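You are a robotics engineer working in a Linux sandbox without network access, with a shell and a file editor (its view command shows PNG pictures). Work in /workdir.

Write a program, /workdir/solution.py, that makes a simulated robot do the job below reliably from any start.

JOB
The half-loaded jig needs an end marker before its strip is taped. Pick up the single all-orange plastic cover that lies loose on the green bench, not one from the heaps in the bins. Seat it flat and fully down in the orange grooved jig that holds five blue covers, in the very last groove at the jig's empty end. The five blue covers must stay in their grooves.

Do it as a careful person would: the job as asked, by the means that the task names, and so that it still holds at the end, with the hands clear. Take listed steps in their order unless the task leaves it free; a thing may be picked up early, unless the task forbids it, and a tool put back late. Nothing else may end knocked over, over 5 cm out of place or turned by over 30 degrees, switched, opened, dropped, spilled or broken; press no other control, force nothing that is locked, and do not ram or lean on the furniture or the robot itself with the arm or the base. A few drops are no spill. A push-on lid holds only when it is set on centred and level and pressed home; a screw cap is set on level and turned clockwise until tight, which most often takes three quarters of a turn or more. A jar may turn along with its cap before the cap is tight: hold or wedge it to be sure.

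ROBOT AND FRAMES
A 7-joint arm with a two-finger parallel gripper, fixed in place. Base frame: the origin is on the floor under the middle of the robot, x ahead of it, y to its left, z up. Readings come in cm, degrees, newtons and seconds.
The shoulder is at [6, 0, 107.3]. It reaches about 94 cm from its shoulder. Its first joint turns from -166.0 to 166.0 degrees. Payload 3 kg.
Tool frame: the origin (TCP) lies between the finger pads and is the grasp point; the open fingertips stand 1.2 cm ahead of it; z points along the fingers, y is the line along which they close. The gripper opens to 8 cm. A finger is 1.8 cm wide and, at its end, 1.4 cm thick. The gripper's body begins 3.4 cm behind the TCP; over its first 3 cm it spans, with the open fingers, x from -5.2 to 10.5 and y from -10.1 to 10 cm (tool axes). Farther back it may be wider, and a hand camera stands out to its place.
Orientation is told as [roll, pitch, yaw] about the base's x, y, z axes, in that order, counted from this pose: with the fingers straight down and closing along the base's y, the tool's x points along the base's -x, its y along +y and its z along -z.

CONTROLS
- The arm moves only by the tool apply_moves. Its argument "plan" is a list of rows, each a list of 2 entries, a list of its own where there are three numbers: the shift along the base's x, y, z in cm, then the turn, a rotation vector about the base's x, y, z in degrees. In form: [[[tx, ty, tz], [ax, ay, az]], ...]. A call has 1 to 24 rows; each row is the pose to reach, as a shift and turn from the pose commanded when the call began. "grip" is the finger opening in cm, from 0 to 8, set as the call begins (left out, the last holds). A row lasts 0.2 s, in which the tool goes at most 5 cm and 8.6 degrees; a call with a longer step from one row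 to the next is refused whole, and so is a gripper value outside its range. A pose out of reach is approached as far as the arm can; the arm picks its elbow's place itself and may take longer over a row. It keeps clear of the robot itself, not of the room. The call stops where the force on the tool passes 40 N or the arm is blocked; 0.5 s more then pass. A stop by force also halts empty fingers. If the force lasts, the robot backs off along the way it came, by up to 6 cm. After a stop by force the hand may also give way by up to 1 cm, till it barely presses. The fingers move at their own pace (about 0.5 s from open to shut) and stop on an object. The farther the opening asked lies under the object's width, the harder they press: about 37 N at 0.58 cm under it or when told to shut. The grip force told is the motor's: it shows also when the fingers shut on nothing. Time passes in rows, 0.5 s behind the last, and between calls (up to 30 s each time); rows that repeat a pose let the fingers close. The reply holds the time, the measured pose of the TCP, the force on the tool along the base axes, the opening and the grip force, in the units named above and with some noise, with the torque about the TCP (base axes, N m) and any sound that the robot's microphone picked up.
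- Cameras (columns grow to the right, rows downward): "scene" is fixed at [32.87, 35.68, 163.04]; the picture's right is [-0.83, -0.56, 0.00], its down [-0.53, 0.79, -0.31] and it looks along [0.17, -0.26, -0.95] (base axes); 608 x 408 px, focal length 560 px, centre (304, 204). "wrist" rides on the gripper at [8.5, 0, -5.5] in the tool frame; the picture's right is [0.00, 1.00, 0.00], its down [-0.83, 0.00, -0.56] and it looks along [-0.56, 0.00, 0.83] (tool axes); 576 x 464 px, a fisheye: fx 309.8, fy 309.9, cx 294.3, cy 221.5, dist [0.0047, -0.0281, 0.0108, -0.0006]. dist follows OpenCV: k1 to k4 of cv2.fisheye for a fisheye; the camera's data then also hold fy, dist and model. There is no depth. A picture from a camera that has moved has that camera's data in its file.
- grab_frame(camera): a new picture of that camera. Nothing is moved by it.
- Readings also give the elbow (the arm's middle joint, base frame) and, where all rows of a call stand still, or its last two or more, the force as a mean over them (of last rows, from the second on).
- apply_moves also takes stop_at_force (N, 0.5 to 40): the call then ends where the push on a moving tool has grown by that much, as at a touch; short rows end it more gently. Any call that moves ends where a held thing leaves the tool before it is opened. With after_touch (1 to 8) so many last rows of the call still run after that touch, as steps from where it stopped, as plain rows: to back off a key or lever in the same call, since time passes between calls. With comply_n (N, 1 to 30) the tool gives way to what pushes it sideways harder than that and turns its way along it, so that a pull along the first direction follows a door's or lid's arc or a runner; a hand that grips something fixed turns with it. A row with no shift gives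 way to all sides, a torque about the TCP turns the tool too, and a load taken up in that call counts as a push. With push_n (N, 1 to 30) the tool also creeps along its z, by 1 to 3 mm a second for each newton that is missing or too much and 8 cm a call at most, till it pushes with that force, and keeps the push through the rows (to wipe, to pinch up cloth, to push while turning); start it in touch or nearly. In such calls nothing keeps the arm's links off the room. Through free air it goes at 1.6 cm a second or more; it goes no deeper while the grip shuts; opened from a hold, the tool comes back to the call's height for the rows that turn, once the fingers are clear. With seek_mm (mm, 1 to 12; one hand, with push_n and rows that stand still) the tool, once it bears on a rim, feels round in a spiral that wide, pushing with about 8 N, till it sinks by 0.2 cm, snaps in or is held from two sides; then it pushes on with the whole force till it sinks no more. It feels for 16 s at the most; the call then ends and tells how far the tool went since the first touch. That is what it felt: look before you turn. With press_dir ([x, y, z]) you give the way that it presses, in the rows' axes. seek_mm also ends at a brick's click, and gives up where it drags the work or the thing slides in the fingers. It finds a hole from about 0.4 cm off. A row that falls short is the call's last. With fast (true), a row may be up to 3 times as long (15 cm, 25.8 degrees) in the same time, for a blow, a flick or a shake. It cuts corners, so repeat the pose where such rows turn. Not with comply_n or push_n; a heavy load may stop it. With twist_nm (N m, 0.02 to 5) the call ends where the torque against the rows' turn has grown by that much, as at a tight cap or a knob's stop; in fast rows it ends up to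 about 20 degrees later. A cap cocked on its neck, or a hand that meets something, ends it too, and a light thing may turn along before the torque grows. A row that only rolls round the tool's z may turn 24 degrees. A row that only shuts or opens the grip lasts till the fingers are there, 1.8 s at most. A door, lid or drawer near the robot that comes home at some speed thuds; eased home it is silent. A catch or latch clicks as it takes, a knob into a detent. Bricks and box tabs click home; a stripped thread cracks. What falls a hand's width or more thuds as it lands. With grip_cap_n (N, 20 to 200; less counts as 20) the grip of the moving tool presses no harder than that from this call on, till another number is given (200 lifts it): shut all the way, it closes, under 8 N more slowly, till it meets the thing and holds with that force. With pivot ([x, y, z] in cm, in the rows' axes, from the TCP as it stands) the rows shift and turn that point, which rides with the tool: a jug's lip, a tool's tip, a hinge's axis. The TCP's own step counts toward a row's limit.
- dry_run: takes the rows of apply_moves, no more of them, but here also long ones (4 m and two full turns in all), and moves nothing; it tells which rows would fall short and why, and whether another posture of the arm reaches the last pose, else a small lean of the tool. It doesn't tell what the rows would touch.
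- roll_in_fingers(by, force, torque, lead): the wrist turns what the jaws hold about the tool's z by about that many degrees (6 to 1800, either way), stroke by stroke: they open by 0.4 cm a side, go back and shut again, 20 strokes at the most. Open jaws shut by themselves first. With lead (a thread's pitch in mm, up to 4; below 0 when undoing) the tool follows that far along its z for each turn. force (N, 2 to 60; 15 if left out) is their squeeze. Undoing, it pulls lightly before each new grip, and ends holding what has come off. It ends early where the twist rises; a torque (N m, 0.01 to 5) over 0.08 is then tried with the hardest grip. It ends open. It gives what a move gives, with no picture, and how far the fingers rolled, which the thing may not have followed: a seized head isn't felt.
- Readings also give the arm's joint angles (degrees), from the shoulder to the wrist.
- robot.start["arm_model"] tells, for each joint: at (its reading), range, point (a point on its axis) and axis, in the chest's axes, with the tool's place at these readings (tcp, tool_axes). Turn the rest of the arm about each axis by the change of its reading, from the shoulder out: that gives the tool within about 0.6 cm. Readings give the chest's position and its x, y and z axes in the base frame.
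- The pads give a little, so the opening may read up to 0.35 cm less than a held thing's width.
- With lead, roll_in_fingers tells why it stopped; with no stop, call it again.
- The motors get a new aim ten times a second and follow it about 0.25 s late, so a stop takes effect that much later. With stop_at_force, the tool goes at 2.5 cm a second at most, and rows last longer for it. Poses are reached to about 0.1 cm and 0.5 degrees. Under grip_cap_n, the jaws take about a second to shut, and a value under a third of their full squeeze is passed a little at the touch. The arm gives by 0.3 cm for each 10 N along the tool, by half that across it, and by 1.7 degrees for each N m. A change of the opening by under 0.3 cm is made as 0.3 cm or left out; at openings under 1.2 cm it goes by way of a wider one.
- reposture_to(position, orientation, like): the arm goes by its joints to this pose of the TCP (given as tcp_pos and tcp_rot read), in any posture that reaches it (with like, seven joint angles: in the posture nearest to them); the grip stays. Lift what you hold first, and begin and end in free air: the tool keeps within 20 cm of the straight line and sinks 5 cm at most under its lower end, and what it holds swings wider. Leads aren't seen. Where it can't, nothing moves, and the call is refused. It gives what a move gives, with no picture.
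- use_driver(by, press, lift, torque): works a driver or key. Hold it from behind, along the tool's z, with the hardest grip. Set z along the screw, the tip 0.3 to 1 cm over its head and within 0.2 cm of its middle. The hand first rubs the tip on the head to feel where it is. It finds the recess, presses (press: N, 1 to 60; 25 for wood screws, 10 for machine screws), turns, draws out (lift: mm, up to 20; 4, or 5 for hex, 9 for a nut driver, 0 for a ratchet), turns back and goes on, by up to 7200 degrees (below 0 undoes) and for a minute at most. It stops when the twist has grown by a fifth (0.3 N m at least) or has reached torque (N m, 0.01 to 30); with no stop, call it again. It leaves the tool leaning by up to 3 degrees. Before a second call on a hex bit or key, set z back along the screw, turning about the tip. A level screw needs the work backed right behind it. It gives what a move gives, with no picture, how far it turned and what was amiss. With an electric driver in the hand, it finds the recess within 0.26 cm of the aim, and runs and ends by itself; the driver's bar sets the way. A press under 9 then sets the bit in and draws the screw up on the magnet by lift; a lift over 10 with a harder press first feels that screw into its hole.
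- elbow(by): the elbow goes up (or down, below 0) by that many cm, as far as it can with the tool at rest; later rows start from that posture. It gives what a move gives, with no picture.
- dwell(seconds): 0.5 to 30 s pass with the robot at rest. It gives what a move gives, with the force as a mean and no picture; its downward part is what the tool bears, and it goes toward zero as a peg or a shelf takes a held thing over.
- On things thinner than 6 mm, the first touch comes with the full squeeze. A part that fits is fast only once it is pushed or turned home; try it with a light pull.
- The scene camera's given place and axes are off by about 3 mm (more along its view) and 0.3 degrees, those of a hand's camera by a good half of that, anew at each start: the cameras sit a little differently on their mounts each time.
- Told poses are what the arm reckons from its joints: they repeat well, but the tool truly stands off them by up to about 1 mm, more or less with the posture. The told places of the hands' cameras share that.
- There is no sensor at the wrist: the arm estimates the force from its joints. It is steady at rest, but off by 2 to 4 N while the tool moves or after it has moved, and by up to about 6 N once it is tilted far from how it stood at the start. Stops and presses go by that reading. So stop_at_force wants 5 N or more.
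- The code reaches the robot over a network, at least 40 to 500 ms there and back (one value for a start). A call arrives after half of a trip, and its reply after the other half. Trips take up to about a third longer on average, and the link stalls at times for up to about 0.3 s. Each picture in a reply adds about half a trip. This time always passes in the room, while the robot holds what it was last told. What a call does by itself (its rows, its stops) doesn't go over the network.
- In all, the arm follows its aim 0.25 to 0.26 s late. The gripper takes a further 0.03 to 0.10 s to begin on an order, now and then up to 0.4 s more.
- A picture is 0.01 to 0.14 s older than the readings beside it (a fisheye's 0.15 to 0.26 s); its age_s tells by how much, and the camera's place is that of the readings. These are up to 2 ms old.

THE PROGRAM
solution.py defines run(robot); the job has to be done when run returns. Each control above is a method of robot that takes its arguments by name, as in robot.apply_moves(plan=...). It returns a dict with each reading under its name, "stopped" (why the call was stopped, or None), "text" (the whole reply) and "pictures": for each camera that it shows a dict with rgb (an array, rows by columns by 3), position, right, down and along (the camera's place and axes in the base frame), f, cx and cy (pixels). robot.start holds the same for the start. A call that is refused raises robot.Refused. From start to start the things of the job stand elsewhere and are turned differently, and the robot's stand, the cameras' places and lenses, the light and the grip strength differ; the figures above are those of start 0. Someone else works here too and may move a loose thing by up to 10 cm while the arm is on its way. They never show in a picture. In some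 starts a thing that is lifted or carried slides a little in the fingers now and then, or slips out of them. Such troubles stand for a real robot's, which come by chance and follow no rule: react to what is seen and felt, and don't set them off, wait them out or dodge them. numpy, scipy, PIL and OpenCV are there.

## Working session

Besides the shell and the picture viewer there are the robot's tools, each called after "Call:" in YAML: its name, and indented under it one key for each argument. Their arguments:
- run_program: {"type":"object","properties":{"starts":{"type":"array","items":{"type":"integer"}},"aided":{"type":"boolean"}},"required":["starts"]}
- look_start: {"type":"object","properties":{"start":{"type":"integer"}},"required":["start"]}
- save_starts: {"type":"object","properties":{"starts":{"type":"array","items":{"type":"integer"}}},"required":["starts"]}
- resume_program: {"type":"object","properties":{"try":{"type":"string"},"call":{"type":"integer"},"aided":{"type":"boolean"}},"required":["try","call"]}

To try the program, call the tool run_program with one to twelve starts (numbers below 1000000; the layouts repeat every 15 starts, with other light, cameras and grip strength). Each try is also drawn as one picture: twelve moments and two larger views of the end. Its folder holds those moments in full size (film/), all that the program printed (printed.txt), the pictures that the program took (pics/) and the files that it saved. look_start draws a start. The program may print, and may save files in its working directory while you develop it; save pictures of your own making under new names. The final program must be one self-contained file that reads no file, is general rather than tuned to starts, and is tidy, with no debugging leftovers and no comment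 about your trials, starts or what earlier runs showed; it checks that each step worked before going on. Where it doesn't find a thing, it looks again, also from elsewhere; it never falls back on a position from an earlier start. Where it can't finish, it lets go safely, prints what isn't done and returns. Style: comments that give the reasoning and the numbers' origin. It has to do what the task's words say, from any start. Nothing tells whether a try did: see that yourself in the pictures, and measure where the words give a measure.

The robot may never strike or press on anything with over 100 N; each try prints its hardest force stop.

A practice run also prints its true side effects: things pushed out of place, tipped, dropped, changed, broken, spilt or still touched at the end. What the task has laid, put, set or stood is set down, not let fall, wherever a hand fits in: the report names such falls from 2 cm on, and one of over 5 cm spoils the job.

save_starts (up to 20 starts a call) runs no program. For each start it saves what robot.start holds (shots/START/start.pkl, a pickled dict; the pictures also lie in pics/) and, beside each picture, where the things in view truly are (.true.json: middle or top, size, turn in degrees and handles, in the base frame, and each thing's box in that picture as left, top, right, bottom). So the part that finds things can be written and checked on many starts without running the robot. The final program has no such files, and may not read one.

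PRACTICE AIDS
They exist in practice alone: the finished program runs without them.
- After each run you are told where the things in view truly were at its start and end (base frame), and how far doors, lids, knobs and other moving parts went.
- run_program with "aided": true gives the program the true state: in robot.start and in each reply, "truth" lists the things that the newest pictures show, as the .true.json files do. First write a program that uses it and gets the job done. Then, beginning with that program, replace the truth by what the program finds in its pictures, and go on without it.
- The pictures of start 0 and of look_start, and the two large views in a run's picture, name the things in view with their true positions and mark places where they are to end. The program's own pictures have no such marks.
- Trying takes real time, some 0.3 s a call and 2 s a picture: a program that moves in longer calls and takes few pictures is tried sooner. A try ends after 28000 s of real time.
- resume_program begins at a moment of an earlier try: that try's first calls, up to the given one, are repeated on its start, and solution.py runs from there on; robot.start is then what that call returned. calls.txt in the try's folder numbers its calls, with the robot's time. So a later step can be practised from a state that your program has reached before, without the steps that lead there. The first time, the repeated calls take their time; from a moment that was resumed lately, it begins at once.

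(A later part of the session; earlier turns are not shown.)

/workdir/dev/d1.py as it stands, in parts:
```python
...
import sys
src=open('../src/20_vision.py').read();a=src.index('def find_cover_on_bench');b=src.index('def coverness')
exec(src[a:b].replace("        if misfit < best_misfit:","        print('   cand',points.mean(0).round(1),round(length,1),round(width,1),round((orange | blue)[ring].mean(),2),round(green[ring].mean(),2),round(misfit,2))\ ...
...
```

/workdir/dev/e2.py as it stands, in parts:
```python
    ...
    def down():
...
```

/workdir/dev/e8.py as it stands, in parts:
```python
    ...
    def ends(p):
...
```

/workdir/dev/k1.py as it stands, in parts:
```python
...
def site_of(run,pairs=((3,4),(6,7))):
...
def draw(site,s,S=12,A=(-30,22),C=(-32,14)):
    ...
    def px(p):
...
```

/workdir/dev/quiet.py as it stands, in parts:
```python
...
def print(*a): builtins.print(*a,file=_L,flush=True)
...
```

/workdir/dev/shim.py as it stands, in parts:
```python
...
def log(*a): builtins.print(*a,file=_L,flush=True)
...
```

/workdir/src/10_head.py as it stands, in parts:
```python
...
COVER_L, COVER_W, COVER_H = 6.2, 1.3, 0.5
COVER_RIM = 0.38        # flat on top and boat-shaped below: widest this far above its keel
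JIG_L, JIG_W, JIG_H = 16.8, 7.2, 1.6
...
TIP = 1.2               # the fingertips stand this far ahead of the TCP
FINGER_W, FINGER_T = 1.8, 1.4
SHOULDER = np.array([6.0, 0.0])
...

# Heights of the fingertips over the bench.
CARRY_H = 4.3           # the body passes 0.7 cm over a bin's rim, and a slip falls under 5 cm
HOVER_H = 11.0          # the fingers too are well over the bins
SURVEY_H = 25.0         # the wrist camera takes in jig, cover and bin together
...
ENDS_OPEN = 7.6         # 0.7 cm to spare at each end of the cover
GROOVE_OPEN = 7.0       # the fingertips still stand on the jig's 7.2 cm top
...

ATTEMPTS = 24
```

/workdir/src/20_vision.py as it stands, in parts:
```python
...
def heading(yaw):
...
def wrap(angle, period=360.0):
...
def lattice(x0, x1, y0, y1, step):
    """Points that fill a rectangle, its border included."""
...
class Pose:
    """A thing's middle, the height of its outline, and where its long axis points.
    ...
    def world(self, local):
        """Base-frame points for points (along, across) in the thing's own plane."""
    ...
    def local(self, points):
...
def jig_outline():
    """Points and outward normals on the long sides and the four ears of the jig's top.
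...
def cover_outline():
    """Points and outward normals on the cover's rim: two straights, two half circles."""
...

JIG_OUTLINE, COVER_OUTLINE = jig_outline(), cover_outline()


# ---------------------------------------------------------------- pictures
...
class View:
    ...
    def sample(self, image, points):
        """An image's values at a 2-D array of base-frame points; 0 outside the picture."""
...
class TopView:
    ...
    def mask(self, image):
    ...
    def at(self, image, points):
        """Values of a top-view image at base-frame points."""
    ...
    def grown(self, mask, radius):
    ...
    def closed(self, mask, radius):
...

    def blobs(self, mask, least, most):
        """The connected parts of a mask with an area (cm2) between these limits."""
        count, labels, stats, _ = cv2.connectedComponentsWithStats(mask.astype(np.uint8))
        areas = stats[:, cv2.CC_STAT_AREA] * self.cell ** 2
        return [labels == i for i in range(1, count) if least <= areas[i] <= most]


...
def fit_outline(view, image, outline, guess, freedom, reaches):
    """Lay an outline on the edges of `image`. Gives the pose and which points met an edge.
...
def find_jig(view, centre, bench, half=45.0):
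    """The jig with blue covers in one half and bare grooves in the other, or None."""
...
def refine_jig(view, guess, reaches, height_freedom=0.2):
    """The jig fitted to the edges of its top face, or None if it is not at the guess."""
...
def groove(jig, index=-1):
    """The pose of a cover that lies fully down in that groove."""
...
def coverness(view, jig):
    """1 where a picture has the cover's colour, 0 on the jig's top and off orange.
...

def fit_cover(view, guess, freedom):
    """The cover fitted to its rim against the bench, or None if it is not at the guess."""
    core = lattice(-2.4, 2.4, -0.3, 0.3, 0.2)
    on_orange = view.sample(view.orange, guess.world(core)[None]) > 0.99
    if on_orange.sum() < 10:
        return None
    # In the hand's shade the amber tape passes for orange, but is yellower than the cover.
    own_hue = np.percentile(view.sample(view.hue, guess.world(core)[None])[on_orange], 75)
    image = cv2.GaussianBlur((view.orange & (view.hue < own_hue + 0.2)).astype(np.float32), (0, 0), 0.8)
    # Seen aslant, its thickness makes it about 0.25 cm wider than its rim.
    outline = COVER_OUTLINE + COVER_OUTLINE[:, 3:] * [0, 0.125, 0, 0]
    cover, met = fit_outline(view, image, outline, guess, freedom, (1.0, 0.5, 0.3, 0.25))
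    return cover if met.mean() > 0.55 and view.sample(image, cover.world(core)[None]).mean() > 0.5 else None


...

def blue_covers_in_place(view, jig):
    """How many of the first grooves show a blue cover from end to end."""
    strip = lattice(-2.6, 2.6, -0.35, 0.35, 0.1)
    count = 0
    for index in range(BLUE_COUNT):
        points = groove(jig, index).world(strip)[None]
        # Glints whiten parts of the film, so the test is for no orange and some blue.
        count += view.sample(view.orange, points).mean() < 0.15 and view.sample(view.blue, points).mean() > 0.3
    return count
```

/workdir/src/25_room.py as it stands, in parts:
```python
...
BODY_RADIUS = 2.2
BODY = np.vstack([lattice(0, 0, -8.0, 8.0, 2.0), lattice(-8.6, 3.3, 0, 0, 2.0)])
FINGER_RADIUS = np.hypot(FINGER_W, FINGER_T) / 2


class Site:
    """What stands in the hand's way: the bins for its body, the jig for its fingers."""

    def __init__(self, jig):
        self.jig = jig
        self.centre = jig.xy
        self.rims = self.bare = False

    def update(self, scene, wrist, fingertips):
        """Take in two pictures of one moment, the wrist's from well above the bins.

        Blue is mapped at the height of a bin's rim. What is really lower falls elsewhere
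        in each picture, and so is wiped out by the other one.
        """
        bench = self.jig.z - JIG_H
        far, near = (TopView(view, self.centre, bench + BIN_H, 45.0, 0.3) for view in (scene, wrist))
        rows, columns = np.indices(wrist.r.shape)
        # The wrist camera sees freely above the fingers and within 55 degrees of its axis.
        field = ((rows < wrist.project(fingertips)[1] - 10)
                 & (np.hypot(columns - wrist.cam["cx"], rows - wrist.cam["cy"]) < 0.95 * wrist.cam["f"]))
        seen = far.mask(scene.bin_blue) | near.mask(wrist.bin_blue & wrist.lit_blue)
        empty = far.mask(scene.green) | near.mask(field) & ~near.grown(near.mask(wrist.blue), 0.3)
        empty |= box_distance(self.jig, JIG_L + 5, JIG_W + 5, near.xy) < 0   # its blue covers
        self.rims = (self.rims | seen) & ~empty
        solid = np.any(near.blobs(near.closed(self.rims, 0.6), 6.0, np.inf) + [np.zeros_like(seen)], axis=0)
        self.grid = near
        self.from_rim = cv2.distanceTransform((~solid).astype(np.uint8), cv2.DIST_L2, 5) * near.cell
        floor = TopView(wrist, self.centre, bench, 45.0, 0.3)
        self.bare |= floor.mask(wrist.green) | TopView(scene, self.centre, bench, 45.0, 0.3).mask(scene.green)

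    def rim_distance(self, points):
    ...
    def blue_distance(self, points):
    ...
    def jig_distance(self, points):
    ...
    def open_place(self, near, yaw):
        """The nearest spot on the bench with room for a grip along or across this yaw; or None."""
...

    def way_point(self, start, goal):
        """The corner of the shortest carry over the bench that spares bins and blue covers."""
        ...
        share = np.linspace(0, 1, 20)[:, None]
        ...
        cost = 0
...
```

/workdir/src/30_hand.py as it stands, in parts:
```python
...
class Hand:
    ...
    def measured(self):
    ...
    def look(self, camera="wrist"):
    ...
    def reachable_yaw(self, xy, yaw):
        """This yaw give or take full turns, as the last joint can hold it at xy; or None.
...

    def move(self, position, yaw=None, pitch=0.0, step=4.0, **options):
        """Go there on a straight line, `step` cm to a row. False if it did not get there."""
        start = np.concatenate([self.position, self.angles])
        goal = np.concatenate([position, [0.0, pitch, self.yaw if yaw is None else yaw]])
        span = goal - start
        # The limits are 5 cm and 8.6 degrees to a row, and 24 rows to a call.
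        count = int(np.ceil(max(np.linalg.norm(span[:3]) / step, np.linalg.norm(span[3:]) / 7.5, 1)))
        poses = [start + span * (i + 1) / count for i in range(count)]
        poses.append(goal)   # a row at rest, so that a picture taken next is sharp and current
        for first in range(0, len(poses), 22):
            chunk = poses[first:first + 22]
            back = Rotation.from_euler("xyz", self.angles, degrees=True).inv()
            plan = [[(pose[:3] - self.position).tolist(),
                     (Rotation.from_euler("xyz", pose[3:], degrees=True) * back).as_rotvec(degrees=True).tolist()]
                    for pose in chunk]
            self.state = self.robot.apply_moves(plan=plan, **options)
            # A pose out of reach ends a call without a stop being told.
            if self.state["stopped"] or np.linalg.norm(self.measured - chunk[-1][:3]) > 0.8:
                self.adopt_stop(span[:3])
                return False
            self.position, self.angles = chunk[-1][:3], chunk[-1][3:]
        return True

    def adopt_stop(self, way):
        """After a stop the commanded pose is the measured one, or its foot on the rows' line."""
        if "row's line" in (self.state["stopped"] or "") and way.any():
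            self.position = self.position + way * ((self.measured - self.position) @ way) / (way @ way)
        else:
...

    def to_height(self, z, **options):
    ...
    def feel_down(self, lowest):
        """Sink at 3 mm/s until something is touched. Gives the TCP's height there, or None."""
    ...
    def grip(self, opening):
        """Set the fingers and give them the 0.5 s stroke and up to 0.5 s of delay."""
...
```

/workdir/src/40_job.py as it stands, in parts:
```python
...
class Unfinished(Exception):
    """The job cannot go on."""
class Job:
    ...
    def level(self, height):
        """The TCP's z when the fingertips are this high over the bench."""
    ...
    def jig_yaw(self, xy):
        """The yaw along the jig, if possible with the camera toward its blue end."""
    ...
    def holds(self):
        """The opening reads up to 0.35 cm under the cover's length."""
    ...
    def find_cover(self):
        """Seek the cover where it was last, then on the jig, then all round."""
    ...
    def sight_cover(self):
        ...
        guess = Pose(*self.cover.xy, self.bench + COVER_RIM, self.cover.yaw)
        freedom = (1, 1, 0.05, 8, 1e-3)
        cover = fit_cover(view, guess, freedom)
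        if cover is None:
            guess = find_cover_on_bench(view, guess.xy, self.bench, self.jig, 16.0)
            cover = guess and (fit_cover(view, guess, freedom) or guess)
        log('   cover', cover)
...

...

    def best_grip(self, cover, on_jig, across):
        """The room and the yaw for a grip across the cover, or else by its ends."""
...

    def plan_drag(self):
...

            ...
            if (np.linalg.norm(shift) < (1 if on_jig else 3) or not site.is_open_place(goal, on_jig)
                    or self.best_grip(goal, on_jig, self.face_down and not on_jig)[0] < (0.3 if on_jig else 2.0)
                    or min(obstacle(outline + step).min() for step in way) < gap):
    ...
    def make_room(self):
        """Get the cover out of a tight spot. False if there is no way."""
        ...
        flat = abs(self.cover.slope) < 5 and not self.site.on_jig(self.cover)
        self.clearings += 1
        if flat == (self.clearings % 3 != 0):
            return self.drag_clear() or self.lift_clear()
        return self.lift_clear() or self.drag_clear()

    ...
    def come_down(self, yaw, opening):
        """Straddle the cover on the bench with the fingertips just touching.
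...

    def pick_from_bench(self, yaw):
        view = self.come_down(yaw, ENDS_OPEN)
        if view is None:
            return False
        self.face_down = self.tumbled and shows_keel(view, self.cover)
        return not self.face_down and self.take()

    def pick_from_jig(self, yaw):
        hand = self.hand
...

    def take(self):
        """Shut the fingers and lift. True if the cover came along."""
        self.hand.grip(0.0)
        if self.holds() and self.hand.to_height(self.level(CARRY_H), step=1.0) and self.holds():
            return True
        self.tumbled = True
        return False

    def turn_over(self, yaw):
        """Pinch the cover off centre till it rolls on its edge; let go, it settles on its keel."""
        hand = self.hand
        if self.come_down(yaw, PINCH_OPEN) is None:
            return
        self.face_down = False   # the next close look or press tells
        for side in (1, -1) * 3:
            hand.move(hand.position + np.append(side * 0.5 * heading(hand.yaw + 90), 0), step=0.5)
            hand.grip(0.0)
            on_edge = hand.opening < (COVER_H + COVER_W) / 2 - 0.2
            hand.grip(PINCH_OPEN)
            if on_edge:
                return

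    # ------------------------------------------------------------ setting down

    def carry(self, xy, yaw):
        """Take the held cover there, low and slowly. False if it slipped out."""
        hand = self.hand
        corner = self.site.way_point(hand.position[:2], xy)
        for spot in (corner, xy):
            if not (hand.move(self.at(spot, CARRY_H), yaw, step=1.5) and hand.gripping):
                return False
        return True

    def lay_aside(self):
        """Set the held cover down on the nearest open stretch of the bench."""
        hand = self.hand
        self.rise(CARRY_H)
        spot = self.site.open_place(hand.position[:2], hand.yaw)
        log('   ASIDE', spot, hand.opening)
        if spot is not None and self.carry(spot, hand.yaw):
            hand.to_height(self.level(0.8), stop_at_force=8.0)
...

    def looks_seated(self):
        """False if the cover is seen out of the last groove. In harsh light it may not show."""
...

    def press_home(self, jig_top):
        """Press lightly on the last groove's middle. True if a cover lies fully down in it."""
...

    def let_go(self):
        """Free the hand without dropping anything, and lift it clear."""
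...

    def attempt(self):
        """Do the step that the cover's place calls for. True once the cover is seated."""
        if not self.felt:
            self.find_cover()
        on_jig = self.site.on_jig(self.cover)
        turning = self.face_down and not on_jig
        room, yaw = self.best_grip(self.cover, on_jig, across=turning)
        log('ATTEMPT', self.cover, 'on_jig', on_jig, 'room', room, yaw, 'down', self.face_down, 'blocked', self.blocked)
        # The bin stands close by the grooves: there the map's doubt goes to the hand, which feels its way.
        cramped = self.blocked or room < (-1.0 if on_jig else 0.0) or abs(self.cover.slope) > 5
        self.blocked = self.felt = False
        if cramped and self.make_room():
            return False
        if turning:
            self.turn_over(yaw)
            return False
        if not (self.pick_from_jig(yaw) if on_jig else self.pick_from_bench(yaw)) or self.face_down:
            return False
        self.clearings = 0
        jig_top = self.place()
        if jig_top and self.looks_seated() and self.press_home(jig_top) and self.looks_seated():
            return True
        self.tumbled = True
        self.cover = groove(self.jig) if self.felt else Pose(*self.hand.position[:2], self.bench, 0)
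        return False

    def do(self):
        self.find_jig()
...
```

```bash
cd /workdir; cp -r src dev/src_ctx4; python - <<'EOF'
import re
def sub(path,old,new,count=1):
    s=open(path).read();assert s.count(old)>=1,(path,old[:50]);open(path,'w').write(s.replace(old,new) if count==0 else s.replace(old,new,count))
def between(path,a,b,new):
    s=open(path).read();i=s.index(a);j=s.index(b,i) if b else len(s);open(path,'w').write(s[:i]+new+s[j:])

H,V,R,A,J=['src/%s.py'%n for n in ('10_head','20_vision','25_room','30_hand','40_job')]
sub(H,'''# Heights of the fingertips over the bench.
CARRY_H = 4.3           # the body passes 0.7 cm over a bin's rim, and a slip falls under 5 cm
''','''# Heights of the fingertips over the bench. The cover is carried at the least that will
# do, since from a few cm a dropped one bounces off and turns over.
SKIM_H = 1.0            # over bare bench
OVER_JIG_H = 2.3        # 0.5 cm over the covers in a jig
OVER_BIN_H = 4.3        # the hand's body passes 0.7 cm over a bin's rim
''')

between(V,'def fit_cover(view','def blue_covers_in_place','''def fit_rim(view, image, guess, freedom):
    """The cover fitted to an image that is 1 on it and 0 around, or None if it is not at the guess."""
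    image = cv2.GaussianBlur(image.astype(np.float32), (0, 0), 0.8)
    # Seen aslant, its thickness makes it about 0.25 cm wider than its rim.
    outline = COVER_OUTLINE + COVER_OUTLINE[:, 3:] * [0, 0.125, 0, 0]
    cover, met = fit_outline(view, image, outline, guess, freedom, (1.0, 0.5, 0.3, 0.25))
    return cover if met.mean() > 0.55 and view.sample(image, cover.world(COVER_CORE)).mean() > 0.5 else None


def refine_cover(view, guess):
    """The cover on the bench fitted to its rim, or None if it is not at the guess."""
    on_orange = view.sample(view.orange, guess.world(COVER_CORE)) > 0.99
    if on_orange.sum() < 10:
        return None
    # In the hand's shade the amber tape passes for orange, but is yellower than the cover.
    own_hue = np.percentile(view.sample(view.hue, guess.world(COVER_CORE))[on_orange], 75)
    return fit_rim(view, view.orange & (view.hue < own_hue + 0.2), guess, (1, 1, 0.05, 8, 1e-3))


def shows_keel(view, cover):
    """Whether a close picture shows the creases that run along the cover's underside."""
    along, across = np.arange(-2.2, 2.2, 0.03), np.arange(-0.9, 0.91, 0.03)
    points = cover.world(np.stack(np.meshgrid(along, across), -1))
    profile = np.log(view.sample(view.rgb[..., 1], points) + 5).mean(1)
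    # The second derivative passes creases and drops the face's even shading. It comes to
    # 0.0017 at most on the face and to 0.0028 or more on the underside.
    creases = gaussian_filter1d(profile, 2.5, order=2)[np.abs(across) < 0.25]
    return np.sqrt(np.mean(creases ** 2)) > 0.0022


''')
sub(V,'JIG_OUTLINE, COVER_OUTLINE = jig_outline(), cover_outline()\n','JIG_OUTLINE, COVER_OUTLINE = jig_outline(), cover_outline()\nCOVER_CORE = lattice(-2.4, 2.4, -0.3, 0.3, 0.2)[None]\n')
sub(V,'''    def blobs(self, mask''','''    def distances(self, mask):
        """How far each cell is from the nearest one of the mask."""
        return cv2.distanceTransform((~mask).astype(np.uint8), cv2.DIST_L2, 5) * self.cell

    def blobs(self, mask''')

sub(R,'''FINGER_RADIUS = np.hypot(FINGER_W, FINGER_T) / 2

''','''FINGER_RADIUS = np.hypot(FINGER_W, FINGER_T) / 2
LOAD = lattice(0, 0, -3.8, 3.8, 1.3)   # the fingertips and the cover between them
# What comes within 2 cm of the bench while the hand leans both ways: camera, box and body.
LEAN_SWEEP = np.vstack([lattice(-14, 12, -4, 4, 2.0), lattice(-4, 8, -11, 11, 2.0)])


def placed(shape, poses):
    """Base-frame points of a shape (along, across) at each of an array of poses (x, y, yaw)."""
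    along, across = (np.moveaxis(heading(poses[..., 2:] + turn), 0, -1) for turn in (0, 90))
    return poses[..., None, :2] + shape[:, :1] * along + shape[:, 1:] * across

''')
sub(R,"self.from_rim = cv2.distanceTransform((~solid).astype(np.uint8), cv2.DIST_L2, 5) * near.cell","self.from_rim = near.distances(solid)")
between(R,'    def way_point(',None,'''    def turning_places(self, near):
        """Poses (x, y, yaw) in which the hand has room to lean both ways, the nearest first."""
        spots = near + lattice(-40, 40, -40, 40, 2.0)
        dx, dy = (spots - SHOULDER).T
        # The elbow follows a deep lean best sideways and at middle reach.
        poses = np.vstack([np.column_stack([spots, np.degrees(np.arctan2(dy, dx)) + turn])[abs(np.hypot(dx, dy) - 58) < 12]
                           for turn in (-110, -90, -70, 70, 90, 110)])
        bare = self.grid.closed(self.bare, 1.0)   # bridges the cover and the tape's flat end
        clear = self.grid.at(bare, placed(LEAN_SWEEP, poses)).all(-1)
        # The wrist, 6 cm in radius, is below a bin's rim up to 20 cm from the TCP.
        clear &= self.rim_distance(placed(lattice(-10, 20, 0, 0, 2.0), poses)).min(-1) > 8
        return sorted(poses[clear], key=lambda pose: np.linalg.norm(pose[:2] - near))

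    def route(self, start, goal):
        """Rows (x, y, yaw) and their heights for the carry on which a slip would do least harm."""
        grid = self.grid
        # The cover itself no longer lies where the hand stands.
        from_things = grid.distances(~self.bare & (np.linalg.norm(grid.xy - start[:2], axis=-1) > 4))
        # Closing bridges the jigs and the lamps' glare, and leaves the bench's edge.
        off_bench = grid.grown(~grid.closed(self.bare, 5.0), COVER_L / 2)
        # The body keeps 1 cm from the bins, or as much as it has had at the start.
        least_gap = min(BODY_RADIUS + 1.0, self.rim_distance(placed(BODY, start)).min() - 0.1)

        def heights(poses):
            load = placed(LOAD, poses)
            free = np.minimum(grid.at(from_things, load), self.jig_distance(load)).min(-1) > FINGER_RADIUS + 1.0
            by_bin = self.rim_distance(placed(BODY, poses)).min(-1) < least_gap
            return np.where(by_bin, OVER_BIN_H, np.where(free, SKIM_H, OVER_JIG_H))

        # There is one corner on the way. The hand turns before it, after it or at the goal.
        ways = np.array([[start, [*corner, before], [*goal[:2], after], goal]
                         for corner in (start + goal)[:2] / 2 + lattice(-16, 16, -16, 16, 2.0)
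                         for before, after in ((goal[2], goal[2]), (start[2], goal[2]), (start[2], start[2]))])
        legs = np.diff(ways, axis=1)
        counts = np.maximum(np.linalg.norm(legs[..., :2], axis=-1) / 1.5, abs(legs[..., 2]) / 7.5)
        poses = ways[:, :-1, None] + np.linspace(0, 1, 14)[:, None] * legs[:, :, None]
        load = placed(LOAD, poses)
        # At a rim's height the fingers reach 2.5 cm beyond their tips, so that is barred.
        harm = (heights(poses) ** 2 + 200 * np.maximum(2.5 - self.rim_distance(load).min(-1), 0)
                + 5 * np.maximum(0.7 - self.blue_distance(load[..., 1:-1, :]).min(-1), 0)
                + 30 * grid.at(off_bench, poses))
        best = (counts * (1 + harm.mean(-1))).sum(1).argmin()
        rows = np.vstack([[start]] + [np.linspace(first, first + leg, int(np.ceil(count)) + 1)[1:]
                                      for first, leg, count in zip(ways[best], legs[best], counts[best])])
        # The hand is up a row early and a row too long, and climbs or sinks 1 cm to a row.
        apart = abs(np.arange(len(rows))[:, None] - np.arange(len(rows)))
        return rows, (heights(rows) - np.maximum(apart - 1, 0)).max(1)
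''')

between(A,'    def move(self','    def adopt_stop','''    def move(self, position, yaw=None, pitch=0.0, step=4.0, **options):
        """Go there on a straight line, `step` cm to a row. False if it did not get there."""
        start = np.concatenate([self.position, self.angles])
        goal = np.concatenate([position, [0.0, pitch, self.yaw if yaw is None else yaw]])
        span = goal - start
        # The limits are 5 cm and 8.6 degrees to a row.
        count = int(np.ceil(max(np.linalg.norm(span[:3]) / step, np.linalg.norm(span[3:]) / 7.5, 1)))
        return self.follow(np.linspace(start, goal, count + 1)[1:], **options)

    def follow(self, poses, **options):
        """Pass through poses (x, y, z, roll, pitch, yaw), one to a row. False if it did not get there."""
        way = poses[-1, :3] - self.position
        poses = np.vstack([poses, poses[-1]])   # a row at rest, so that a picture taken next is current
        for chunk in np.array_split(poses, np.ceil(len(poses) / 24)):   # 24 rows to a call
            back = Rotation.from_euler("xyz", self.angles, degrees=True).inv()
            plan = [[(pose[:3] - self.position).tolist(),
                     (Rotation.from_euler("xyz", pose[3:], degrees=True) * back).as_rotvec(degrees=True).tolist()]
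                    for pose in chunk]
            self.state = self.robot.apply_moves(plan=plan, **options)
            # A pose out of reach ends a call without a stop being told.
            if self.state["stopped"] or np.linalg.norm(self.measured - chunk[-1, :3]) > 0.8:
                self.adopt_stop(way)
                return False
            self.position, self.angles = chunk[-1, :3], chunk[-1, 3:]
        return True

''')

sub(J,'''        freedom = (1, 1, 0.05, 8, 1e-3)
        cover = fit_cover(view, guess, freedom)''','''        cover = refine_cover(view, guess)''')
sub(J,'fit_cover(view, guess, freedom) or guess','refine_cover(view, guess) or guess')
sub(J,'self.best_grip(goal, on_jig, self.face_down and not on_jig)[0]','self.best_grip(goal, on_jig)[0]')
sub(J,'def best_grip(self, cover, on_jig, across):','def best_grip(self, cover, on_jig, across=False):')
between(J,'    def pick_from_bench','    def pick_from_jig','''    def pick_from_bench(self, yaw):
        view = self.come_down(yaw, ENDS_OPEN)
        if view is None:
            return False
        self.face_down = self.tumbled and shows_keel(view, self.cover)
        return self.take()

''')
between(J,'    def take(self)','    def looks_seated','''    def take(self):
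        """Shut the fingers. True if they have the cover by its ends."""
        self.hand.grip(0.0)
        self.tumbled = self.tumbled or not self.holds()
        return self.holds()

    # ------------------------------------------------------------ setting down

    def carry(self, xy, yaw):
        """Take the held cover there, as low as the way allows. False if it slipped out."""
        hand = self.hand
        rows, heights = self.site.route(np.append(hand.position[:2], hand.yaw), np.append(xy, yaw))
        heights += 0 if self.holds() else 1.2   # pinched across, it may hang aslant
        log('   ROUTE', heights.round(1).tolist())
        if not hand.to_height(self.level(heights[0]), step=1.0):
            return False
        upright = np.zeros((len(rows), 2))
        return hand.follow(np.column_stack([rows[:, :2], self.level(heights), upright, rows[:, 2]])) and hand.gripping

    def set_down(self):
        """Lower the held cover until it bears on something, and open. False if it had slipped out."""
        hand = self.hand
        self.cover = Pose(*hand.position[:2], self.bench, hand.yaw + 90)
        if hand.position[2] > self.level(SKIM_H + 0.1):
            hand.to_height(self.level(SKIM_H), stop_at_force=8.0)
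        if hand.gripping:
            hand.feel_down(self.level(-0.5))
        held = hand.gripping
        hand.grip(ENDS_OPEN)
        return held

    def lay_aside(self):
        """Set the held cover down on the nearest open stretch of the bench."""
        spot = self.site.open_place(self.hand.position[:2], self.hand.yaw)
        log('   ASIDE', spot, self.hand.opening)
        if spot is not None:
            self.carry(spot, self.hand.yaw)
        self.set_down()

    def turn_over(self):
        """Bring the held, upside-down cover onto its keel.

        It is laid down, gripped again with the hand leaning one way, and let go with the
        hand leaning the other way. It tips over once it has been rolled by about 82 degrees.
        """
        hand = self.hand
        options = ((pose[:2], hand.reachable_yaw(pose[:2], pose[2])) for pose in self.site.turning_places(hand.position[:2]))
        spot, yaw = next((option for option in options if option[1] is not None), (None, None))
        log('   TURN', spot, yaw)
        if spot is None:
            raise Unfinished("the cover is upside down, and there is no room to turn it over")
        self.face_down = False   # the next close look or press tells
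        if not (self.carry(spot, yaw) and self.set_down()):
            return
        bench = hand.measured[2] - TIP
        self.flip(spot, yaw, bench)

    def flip(self, spot, yaw, bench):
        hand = self.hand
        grip_lean, free_lean = FLIP
        hand.move(np.append(spot + FLIP_OFF * heading(yaw), bench + TIP + 0.8), pitch=grip_lean, step=0.5)
        hand.feel_down(bench + TIP)
        hand.grip(0.0)
        if self.holds() and hand.to_height(bench + 2.6, step=0.5) and hand.move(hand.position, pitch=free_lean):
            hand.feel_down(bench + TIP)
        hand.grip(ENDS_OPEN)
        hand.to_height(self.level(HOVER_H))
        hand.move(hand.position)

    def place(self):
        """Lay the held cover in the last groove. True if it was let go there."""
        hand = self.hand
        # From two grooves short of it, the jig's end shows beyond the cover.
        stage = groove(self.jig, -3).xy
        if not self.carry(stage, self.jig_yaw(stage)):
            return False
        if hand.position[2] > self.level(OVER_JIG_H + 0.1):
            hand.to_height(self.level(OVER_JIG_H), stop_at_force=8.0)
        view = hand.look()
        jig = refine_jig(view, self.jig, (1.0, 0.6, 0.3, 0.2))
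        log('   jig', jig)
        if jig is None:
            self.let_go()
            self.find_jig()
            return False
        self.site.jig = jig
        # The camera's error in height shows in the jig, and is the same for the cover.
        height = hand.measured[2] - self.level(0) + jig.z - JIG_H + COVER_RIM
        guess = Pose(*hand.measured[:2], height, hand.yaw + 90)
        held = fit_rim(view, coverness(view, jig), guess, (0.5, 0.5, 0.15, 1.0, 1.5))
        log('   held', held, held and guess.local(held.xy), held and held.yaw - guess.yaw)
        held = held or guess
        goal = groove(jig)
        yaw = hand.yaw + wrap(goal.yaw - held.yaw, 180)
        xy = Pose(*goal.xy, 0, yaw).world(-Pose(*hand.position, hand.yaw).local(held.xy))
        # The body passes the bin by less than 1 cm here, so the hand feels its way.
        if not (self.holds() and hand.move(self.at(xy, OVER_JIG_H), yaw, step=0.5, stop_at_force=8.0)
                and self.holds() and hand.feel_down(self.level(JIG_H - 0.5)) and self.holds()):
            return False
        hand.grip(GROOVE_OPEN)
        return True

''')
between(J,'    def press_home','    def let_go','''    def press_groove(self, index):
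        """The TCP's z when the shut fingertips rest lightly on the middle of that groove; or None."""
        hand = self.hand
        hand.move(self.at(groove(self.jig, index).xy, OVER_BIN_H), grip=0.0)
        hand.to_height(self.level(OVER_JIG_H + 0.2), stop_at_force=8.0)
        touch = hand.feel_down(self.level(JIG_H - 0.6))
        hand.to_height(self.level(OVER_BIN_H), step=1.0)
        return touch

    def press_home(self):
        """Press the cover down, and compare with the ribs of a bare groove. True if it is fully down."""
        ribs, top = self.press_groove(-3), self.press_groove(-1)
        # Fully down, the cover stands 0.2 cm proud; riding on an end 0.35, upside down 0.45.
        proud = top - ribs if top and ribs else 0.0
        log('   PRESS', ribs and ribs - self.level(0), proud)
        self.felt, self.face_down = 0.31 <= proud < 0.65, 0.4 < proud < 0.65
        return 0.09 < proud < 0.31

''')
between(J,'    def attempt(self)','    def do(self)','''    def attempt(self):
        """Do the step that the cover's place calls for. True once the cover is seated."""
        if not self.felt:
            self.find_cover()
        on_jig = self.site.on_jig(self.cover)
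        room, yaw = self.best_grip(self.cover, on_jig)
        log('ATTEMPT', self.cover, 'on_jig', on_jig, 'room', room, yaw, 'down', self.face_down, 'blocked', self.blocked)
        # The bin stands close by the grooves: there the map's doubt goes to the hand, which feels its way.
        cramped = self.blocked or room < (-1.0 if on_jig else 0.0) or abs(self.cover.slope) > 5
        self.blocked = self.felt = False
        if cramped and self.make_room():
            return False
        if not (self.pick_from_jig(yaw) if on_jig else self.pick_from_bench(yaw)):
            return False
        self.clearings = 0
        if self.face_down:
            self.turn_over()
        elif self.place() and self.looks_seated() and self.press_home() and self.looks_seated():
            return True
        self.tumbled = True
        self.cover = groove(self.jig) if self.felt else Pose(*self.hand.position[:2], self.bench, 0)
        return False

''')
sub(J,'''        self.clearings += 1
''','''        self.clearings += 1
        if self.clearings > 9:
            raise Unfinished("the orange cover lies where the hand cannot get at it")
''')
sub(J,'CARRY_H','OVER_BIN_H',0)
open(H,'a').write('') 
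sub(H,'ATTEMPTS = 24\n','FLIP, FLIP_OFF = (-30.0, 60.0), 0.0\n\nATTEMPTS = 24\n')
EOF
cd dev; cat > k5.py <<'EOF'
from k1 import *
ims=[]
for run in ['026_start0','026_start2','026_start3','026_start8','026_start9','026_start13','026_start19','026_start21','026_start22']:
    site,s,w,T=site_of(run);im,px=draw(site,s,9,(-36,30),(-30,20))
    c=T['filmless cover'];jig=site.jig
    y=jig.yaw+wrap(c['yaw']+90-jig.yaw,180)
    t=time.time();rows,h=site.route(np.array([*c['centre'][:2],y]),np.array([*groove(jig,-3).xy,jig.yaw]));t=time.time()-t
    print(run,round(t,2),round(y-jig.yaw),h.round(1).tolist())
    for r,hh in zip(rows,h):
        a,b=placed(np.array([[0,-3.1],[0,3.1]]),r);cv2.line(im,px(a),px(b),(255,255,255) if hh<1.1 else (255,255,0) if hh<2.4 else (255,0,0),1)
    t=time.time();P=site.turning_places(groove(jig).xy);print('  turn',len(P),round(time.time()-t,2),P and (jig.local(P[0]).round(1),round(P[0][2]-jig.yaw)))
    for p in P: cv2.circle(im,px(p),1,(0,255,255),-1)
    if P:
        for p in placed(LEAN_SWEEP,P[0]): cv2.circle(im,px(p),2,(0,0,255),-1)
    ims.append(im)
geo.grid(ims,3,'o.png')
EOF
python k5.py
```

```text
026_start0 0.15 9 [2.3, 2.3, 2.3, 1.3, 1.0, 1.0, 1.3, 2.3, 2.3, 2.3, 2.3, 2.3, 2.3, 2.3, 2.3, 2.3, 2.3, 2.3]
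  turn 0 0.01 []
026_start2 0.14 46 [1.0, 1.0, 1.0, 1.0, 1.3, 2.3, 2.3, 2.3, 2.3, 2.3, 2.3, 2.3, 2.3, 2.3, 2.3, 2.3, 2.3, 2.3]
  turn 0 0.01 []
026_start3 0.13 -35 [1.0, 1.0, 1.0, 1.0, 1.0, 1.3, 2.3, 2.3, 2.3, 2.3, 2.3, 2.3, 2.3, 2.3, 2.3]
  turn 0 0.01 []
026_start8 0.13 -23 [2.3, 2.3, 2.3, 2.3, 2.3, 2.3, 2.3, 2.3, 2.3, 2.3, 2.3, 2.3, 2.3, 2.3]
  turn 0 0.01 []
026_start9 0.12 45 [1.0, 1.0, 1.0, 1.0, 1.0, 1.0, 1.0, 1.3, 2.3, 2.3, 2.3, 3.3, 4.3, 4.3, 4.3, 4.3, 3.3, 2.3, 2.3]
  turn 0 0.01 []
026_start13 0.13 50 [1.0, 1.0, 1.0, 1.0, 1.0, 1.0, 1.0, 1.0, 1.3, 2.3, 2.3, 2.3, 2.3, 2.3, 2.3, 2.3, 2.3, 2.3, 2.3, 2.3, 2.3]
  turn 0 0.01 []
026_start19 0.13 -47 [1.0, 1.0, 1.0, 1.0, 1.0, 1.3, 2.3, 2.3, 2.3, 2.3, 2.3, 2.3, 2.3, 2.3, 2.3, 2.3]
  turn 0 0.01 []
026_start21 0.13 -65 [1.0, 1.0, 1.0, 1.0, 1.0, 1.0, 1.0, 1.0, 1.0, 1.0, 1.3, 2.3, 2.3, 2.3, 2.3, 2.3, 2.3, 2.3, 2.3, 2.3, 2.3]
  turn 0 0.01 []
026_start22 0.13 51 [1.0, 1.3, 2.3, 2.3, 2.3, 2.3, 2.3, 2.3, 2.3, 2.3, 2.3, 2.3, 2.3]
  turn 0 0.01 []
```

View /workdir/dev/o.png

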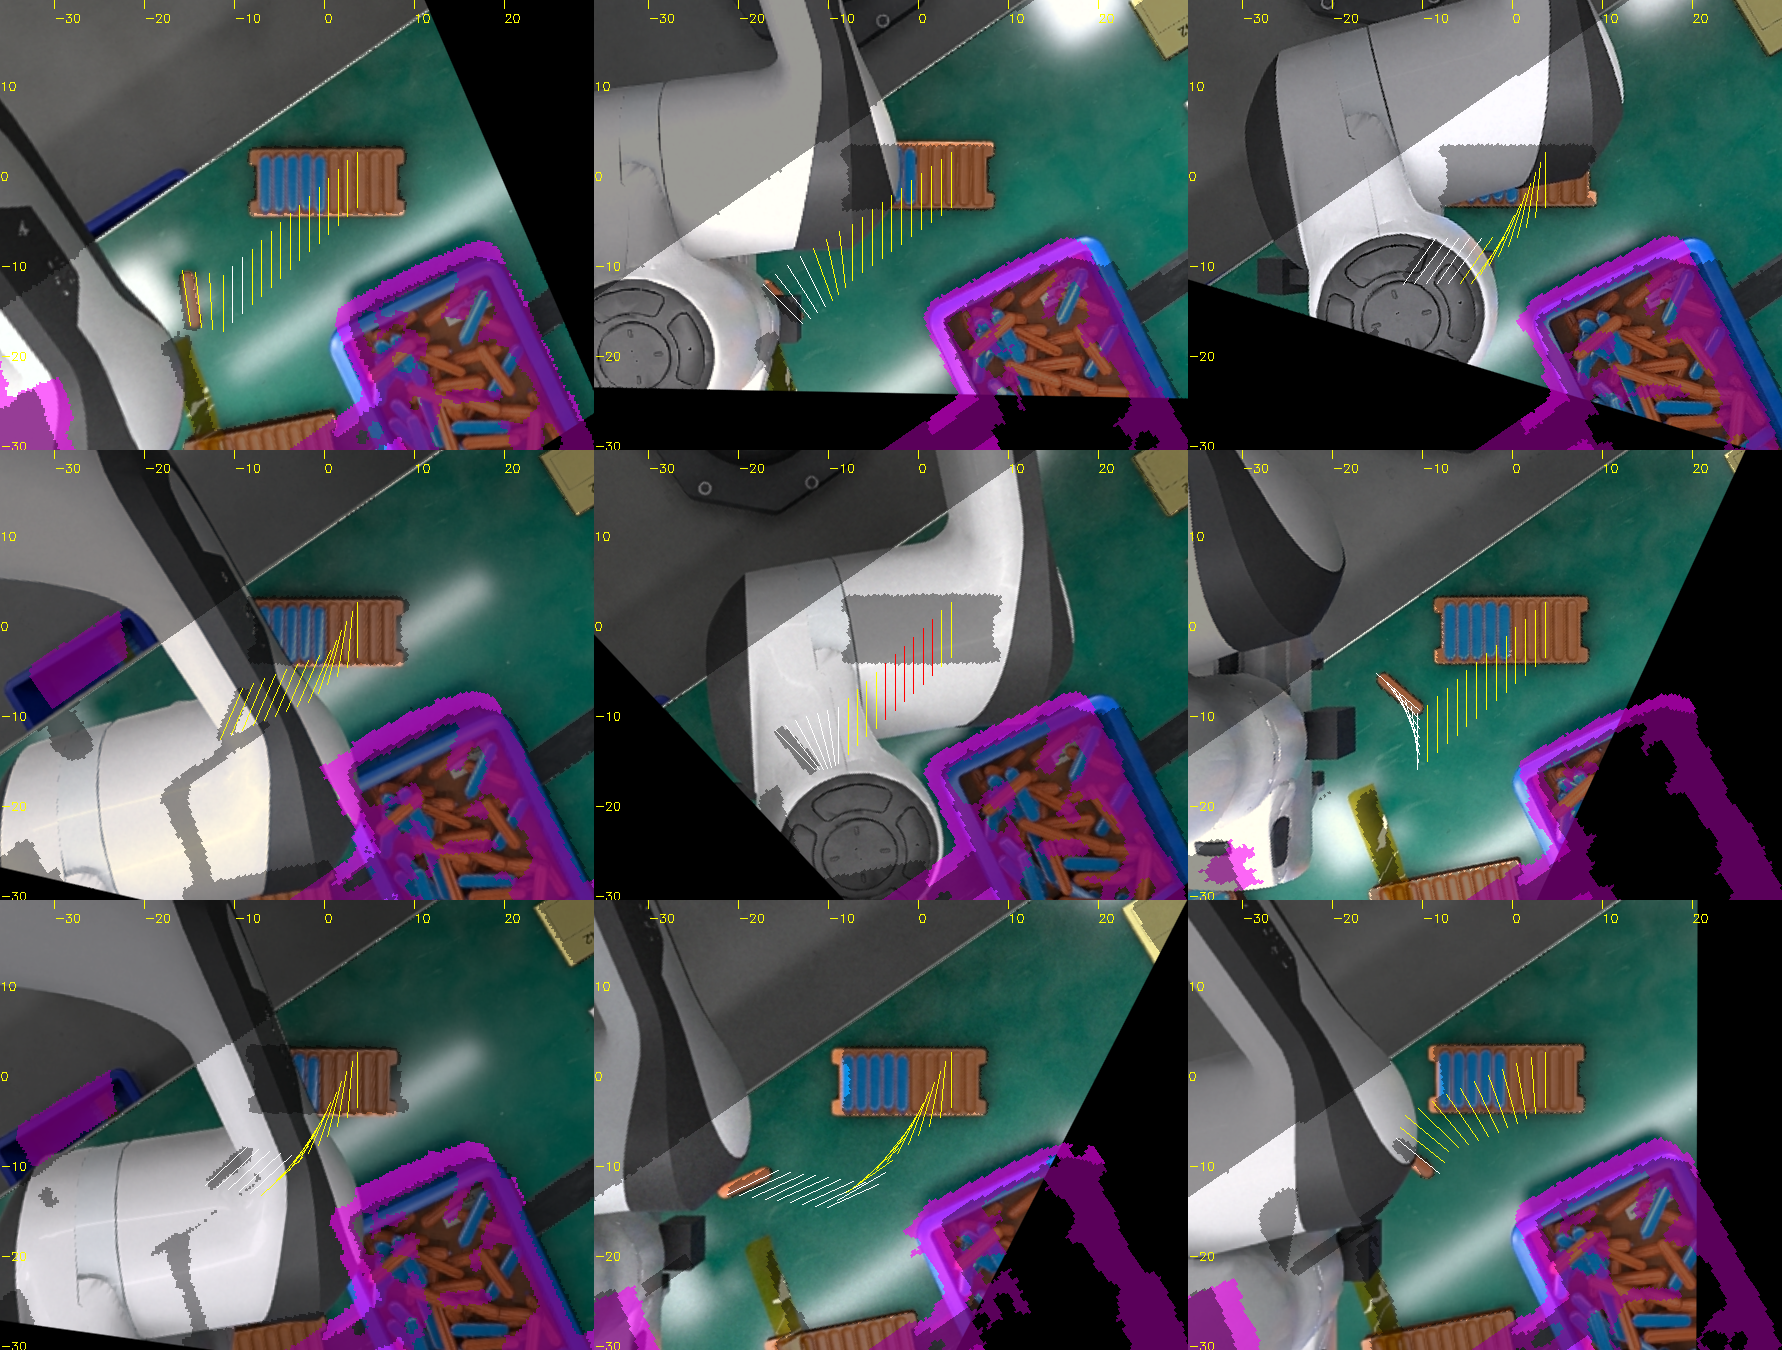

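```bash
cd /workdir; cat > dev/ed.py <<'EOF'
def sub(path,old,new,count=1):
    s=open(path).read();assert s.count(old)>=1,(path,old[:50]);open(path,'w').write(s.replace(old,new) if count==0 else s.replace(old,new,count))
def between(path,a,b,new):
    s=open(path).read();i=s.index(a);j=s.index(b,i) if b else len(s);open(path,'w').write(s[:i]+new+s[j:])
H,V,R,A,J=['/workdir/src/%s.py'%n for n in ('10_head','20_vision','25_room','30_hand','40_job')]
EOF
cd dev; python - <<'EOF'
from ed import *
between(R,'    def turning_places','    def route','''    def turning_places(self, near):
        """Poses (x, y, yaw) in which the hand has room to lean both ways, the nearest first."""
        spots = near + lattice(-40, 40, -40, 40, 2.0)
        spots = spots[abs(np.linalg.norm(spots - SHOULDER, axis=1) - 58) < 14]
        # The arm follows a deep lean best at that middle reach, and sideways.
        bearings = np.degrees(np.arctan2(*(spots - SHOULDER).T[::-1]))
        poses = np.vstack([np.column_stack([spots, bearings + turn]) for turn in (-110, -90, 90, 110)])
        bare = self.grid.closed(self.bare, 1.0)   # bridges the cover and the tape's flat end
        # The cover needs bench all round it, while the hand may overhang the edge.
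        clear = self.grid.at(self.grid.distances(~bare), poses) > 8
        clear &= ~self.grid.at(self.bench_top & ~bare, placed(LEAN_SWEEP, poses)).any(-1)
        clear &= self.rim_distance(placed(LEAN_SWEEP, poses)).min(-1) > 2
        # The wrist, 6 cm in radius, is below a bin's rim up to 20 cm from the TCP.
        clear &= self.rim_distance(placed(lattice(-10, 20, 0, 0, 2.0), poses)).min(-1) > 8
        return sorted(poses[clear], key=lambda pose: np.linalg.norm(pose[:2] - near))

''')
sub(R,'''.mask(scene.green)

    def rim_distance''','''.mask(scene.green)
        self.bench_top = floor.closed(self.bare, 5.0)   # bridges the jigs and the lamps' glare

    def rim_distance''')
sub(R,'''        # Closing bridges the jigs and the lamps' glare, and leaves the bench's edge.
        off_bench = grid.grown(~grid.closed(self.bare, 5.0), COVER_L / 2)
''','''        off_bench = grid.grown(~self.bench_top, COVER_L / 2)
''')
sub(R,'FINGER_RADIUS + 1.0','FINGER_RADIUS + 0.6')
sub(R,'''        # There is one corner on the way. The hand turns before it, after it or at the goal.
        ways = np.array([[start, [*corner, before], [*goal[:2], after], goal]
                         for corner in (start + goal)[:2] / 2 + lattice(-16, 16, -16, 16, 2.0)
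                         for before, after in ((goal[2], goal[2]), (start[2], goal[2]), (start[2], start[2]))])
''','''        # There is one corner on the way. The hand may turn before it, after it and at the goal.
        ways = np.array([[start, [*corner, yaw], [*goal[:2], arrival], goal]
                         for corner in (start + goal)[:2] / 2 + lattice(-14, 14, -14, 14, 2.0)
                         for yaw in (start[2], *(goal[2] + np.arange(-60, 61, 30))) if yaws[0] <= yaw <= yaws[1]
                         for arrival in (yaw, goal[2])])
''')
sub(R,'def route(self, start, goal):','def route(self, start, goal, yaws=(-999,999)):')
sub(R,'+ 5 * np.maximum(0.7 - self.blue','+ 30 * np.maximum(0.7 - self.blue')
EOF
python k5.py
```

```text
026_start0 0.55 9 [2.3, 2.3, 2.3, 1.3, 1.0, 1.0, 1.0, 1.0, 1.0, 1.0, 1.3, 2.3, 2.3, 2.3, 2.3, 2.3, 2.3, 2.3, 2.3]
  turn 0 0.02 []
026_start2 0.46 46 [1.0, 1.0, 1.0, 1.0, 1.0, 1.0, 1.0, 1.0, 1.0, 1.0, 1.0, 1.0, 1.0, 1.3, 2.3, 3.3, 4.3, 4.3, 4.3, 3.3, 2.3, 2.3, 2.3, 2.3, 2.3, 2.3]
  turn 0 0.02 []
026_start3 0.41 -35 [1.0, 1.0, 1.0, 1.0, 1.0, 1.3, 2.3, 2.3, 2.3, 2.3, 2.3, 2.3, 2.3, 2.3, 2.3]
  turn 0 0.02 []
026_start8 0.41 -23 [2.3, 2.3, 2.3, 2.3, 2.3, 2.3, 2.3, 2.3, 2.3, 2.3, 2.3, 2.3, 2.3, 2.3, 2.3]
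  turn 0 0.02 []
026_start9 0.46 45 [1.0, 1.0, 1.0, 1.0, 1.0, 1.0, 1.0, 1.0, 1.0, 1.0, 1.0, 1.0, 1.0, 1.0, 1.0, 1.3, 2.3, 2.3, 2.3, 2.3, 2.3, 2.3, 2.3, 2.3, 2.3]
  turn 0 0.02 []
026_start13 0.42 50 [1.0, 1.0, 1.0, 1.0, 1.3, 2.3, 2.3, 2.3, 2.3, 2.3, 1.3, 1.0, 1.0, 1.0, 1.0, 1.0, 1.3, 2.3, 2.3, 2.3, 2.3, 2.3, 2.3, 2.3, 2.3]
  turn 0 0.02 []
026_start19 0.43 -47 [1.0, 1.0, 1.0, 1.0, 1.0, 1.0, 1.3, 2.3, 2.3, 2.3, 2.3, 2.3, 2.3, 2.3, 2.3, 2.3]
  turn 0 0.02 []
026_start21 0.55 -65 [1.0, 1.0, 1.0, 1.0, 1.0, 1.0, 1.0, 1.0, 1.0, 1.0, 1.3, 2.3, 2.3, 2.3, 2.3, 2.3, 2.3, 2.3, 2.3, 2.3]
  turn 0 0.02 []
026_start22 0.42 51 [1.0, 1.0, 1.0, 1.0, 1.3, 2.3, 2.3, 2.3, 2.3, 2.3, 1.3, 1.0, 1.0, 1.0, 1.0, 1.3, 2.3, 2.3, 2.3, 2.3, 2.3, 2.3, 2.3, 2.3, 2.3]
  turn 0 0.02 []
```

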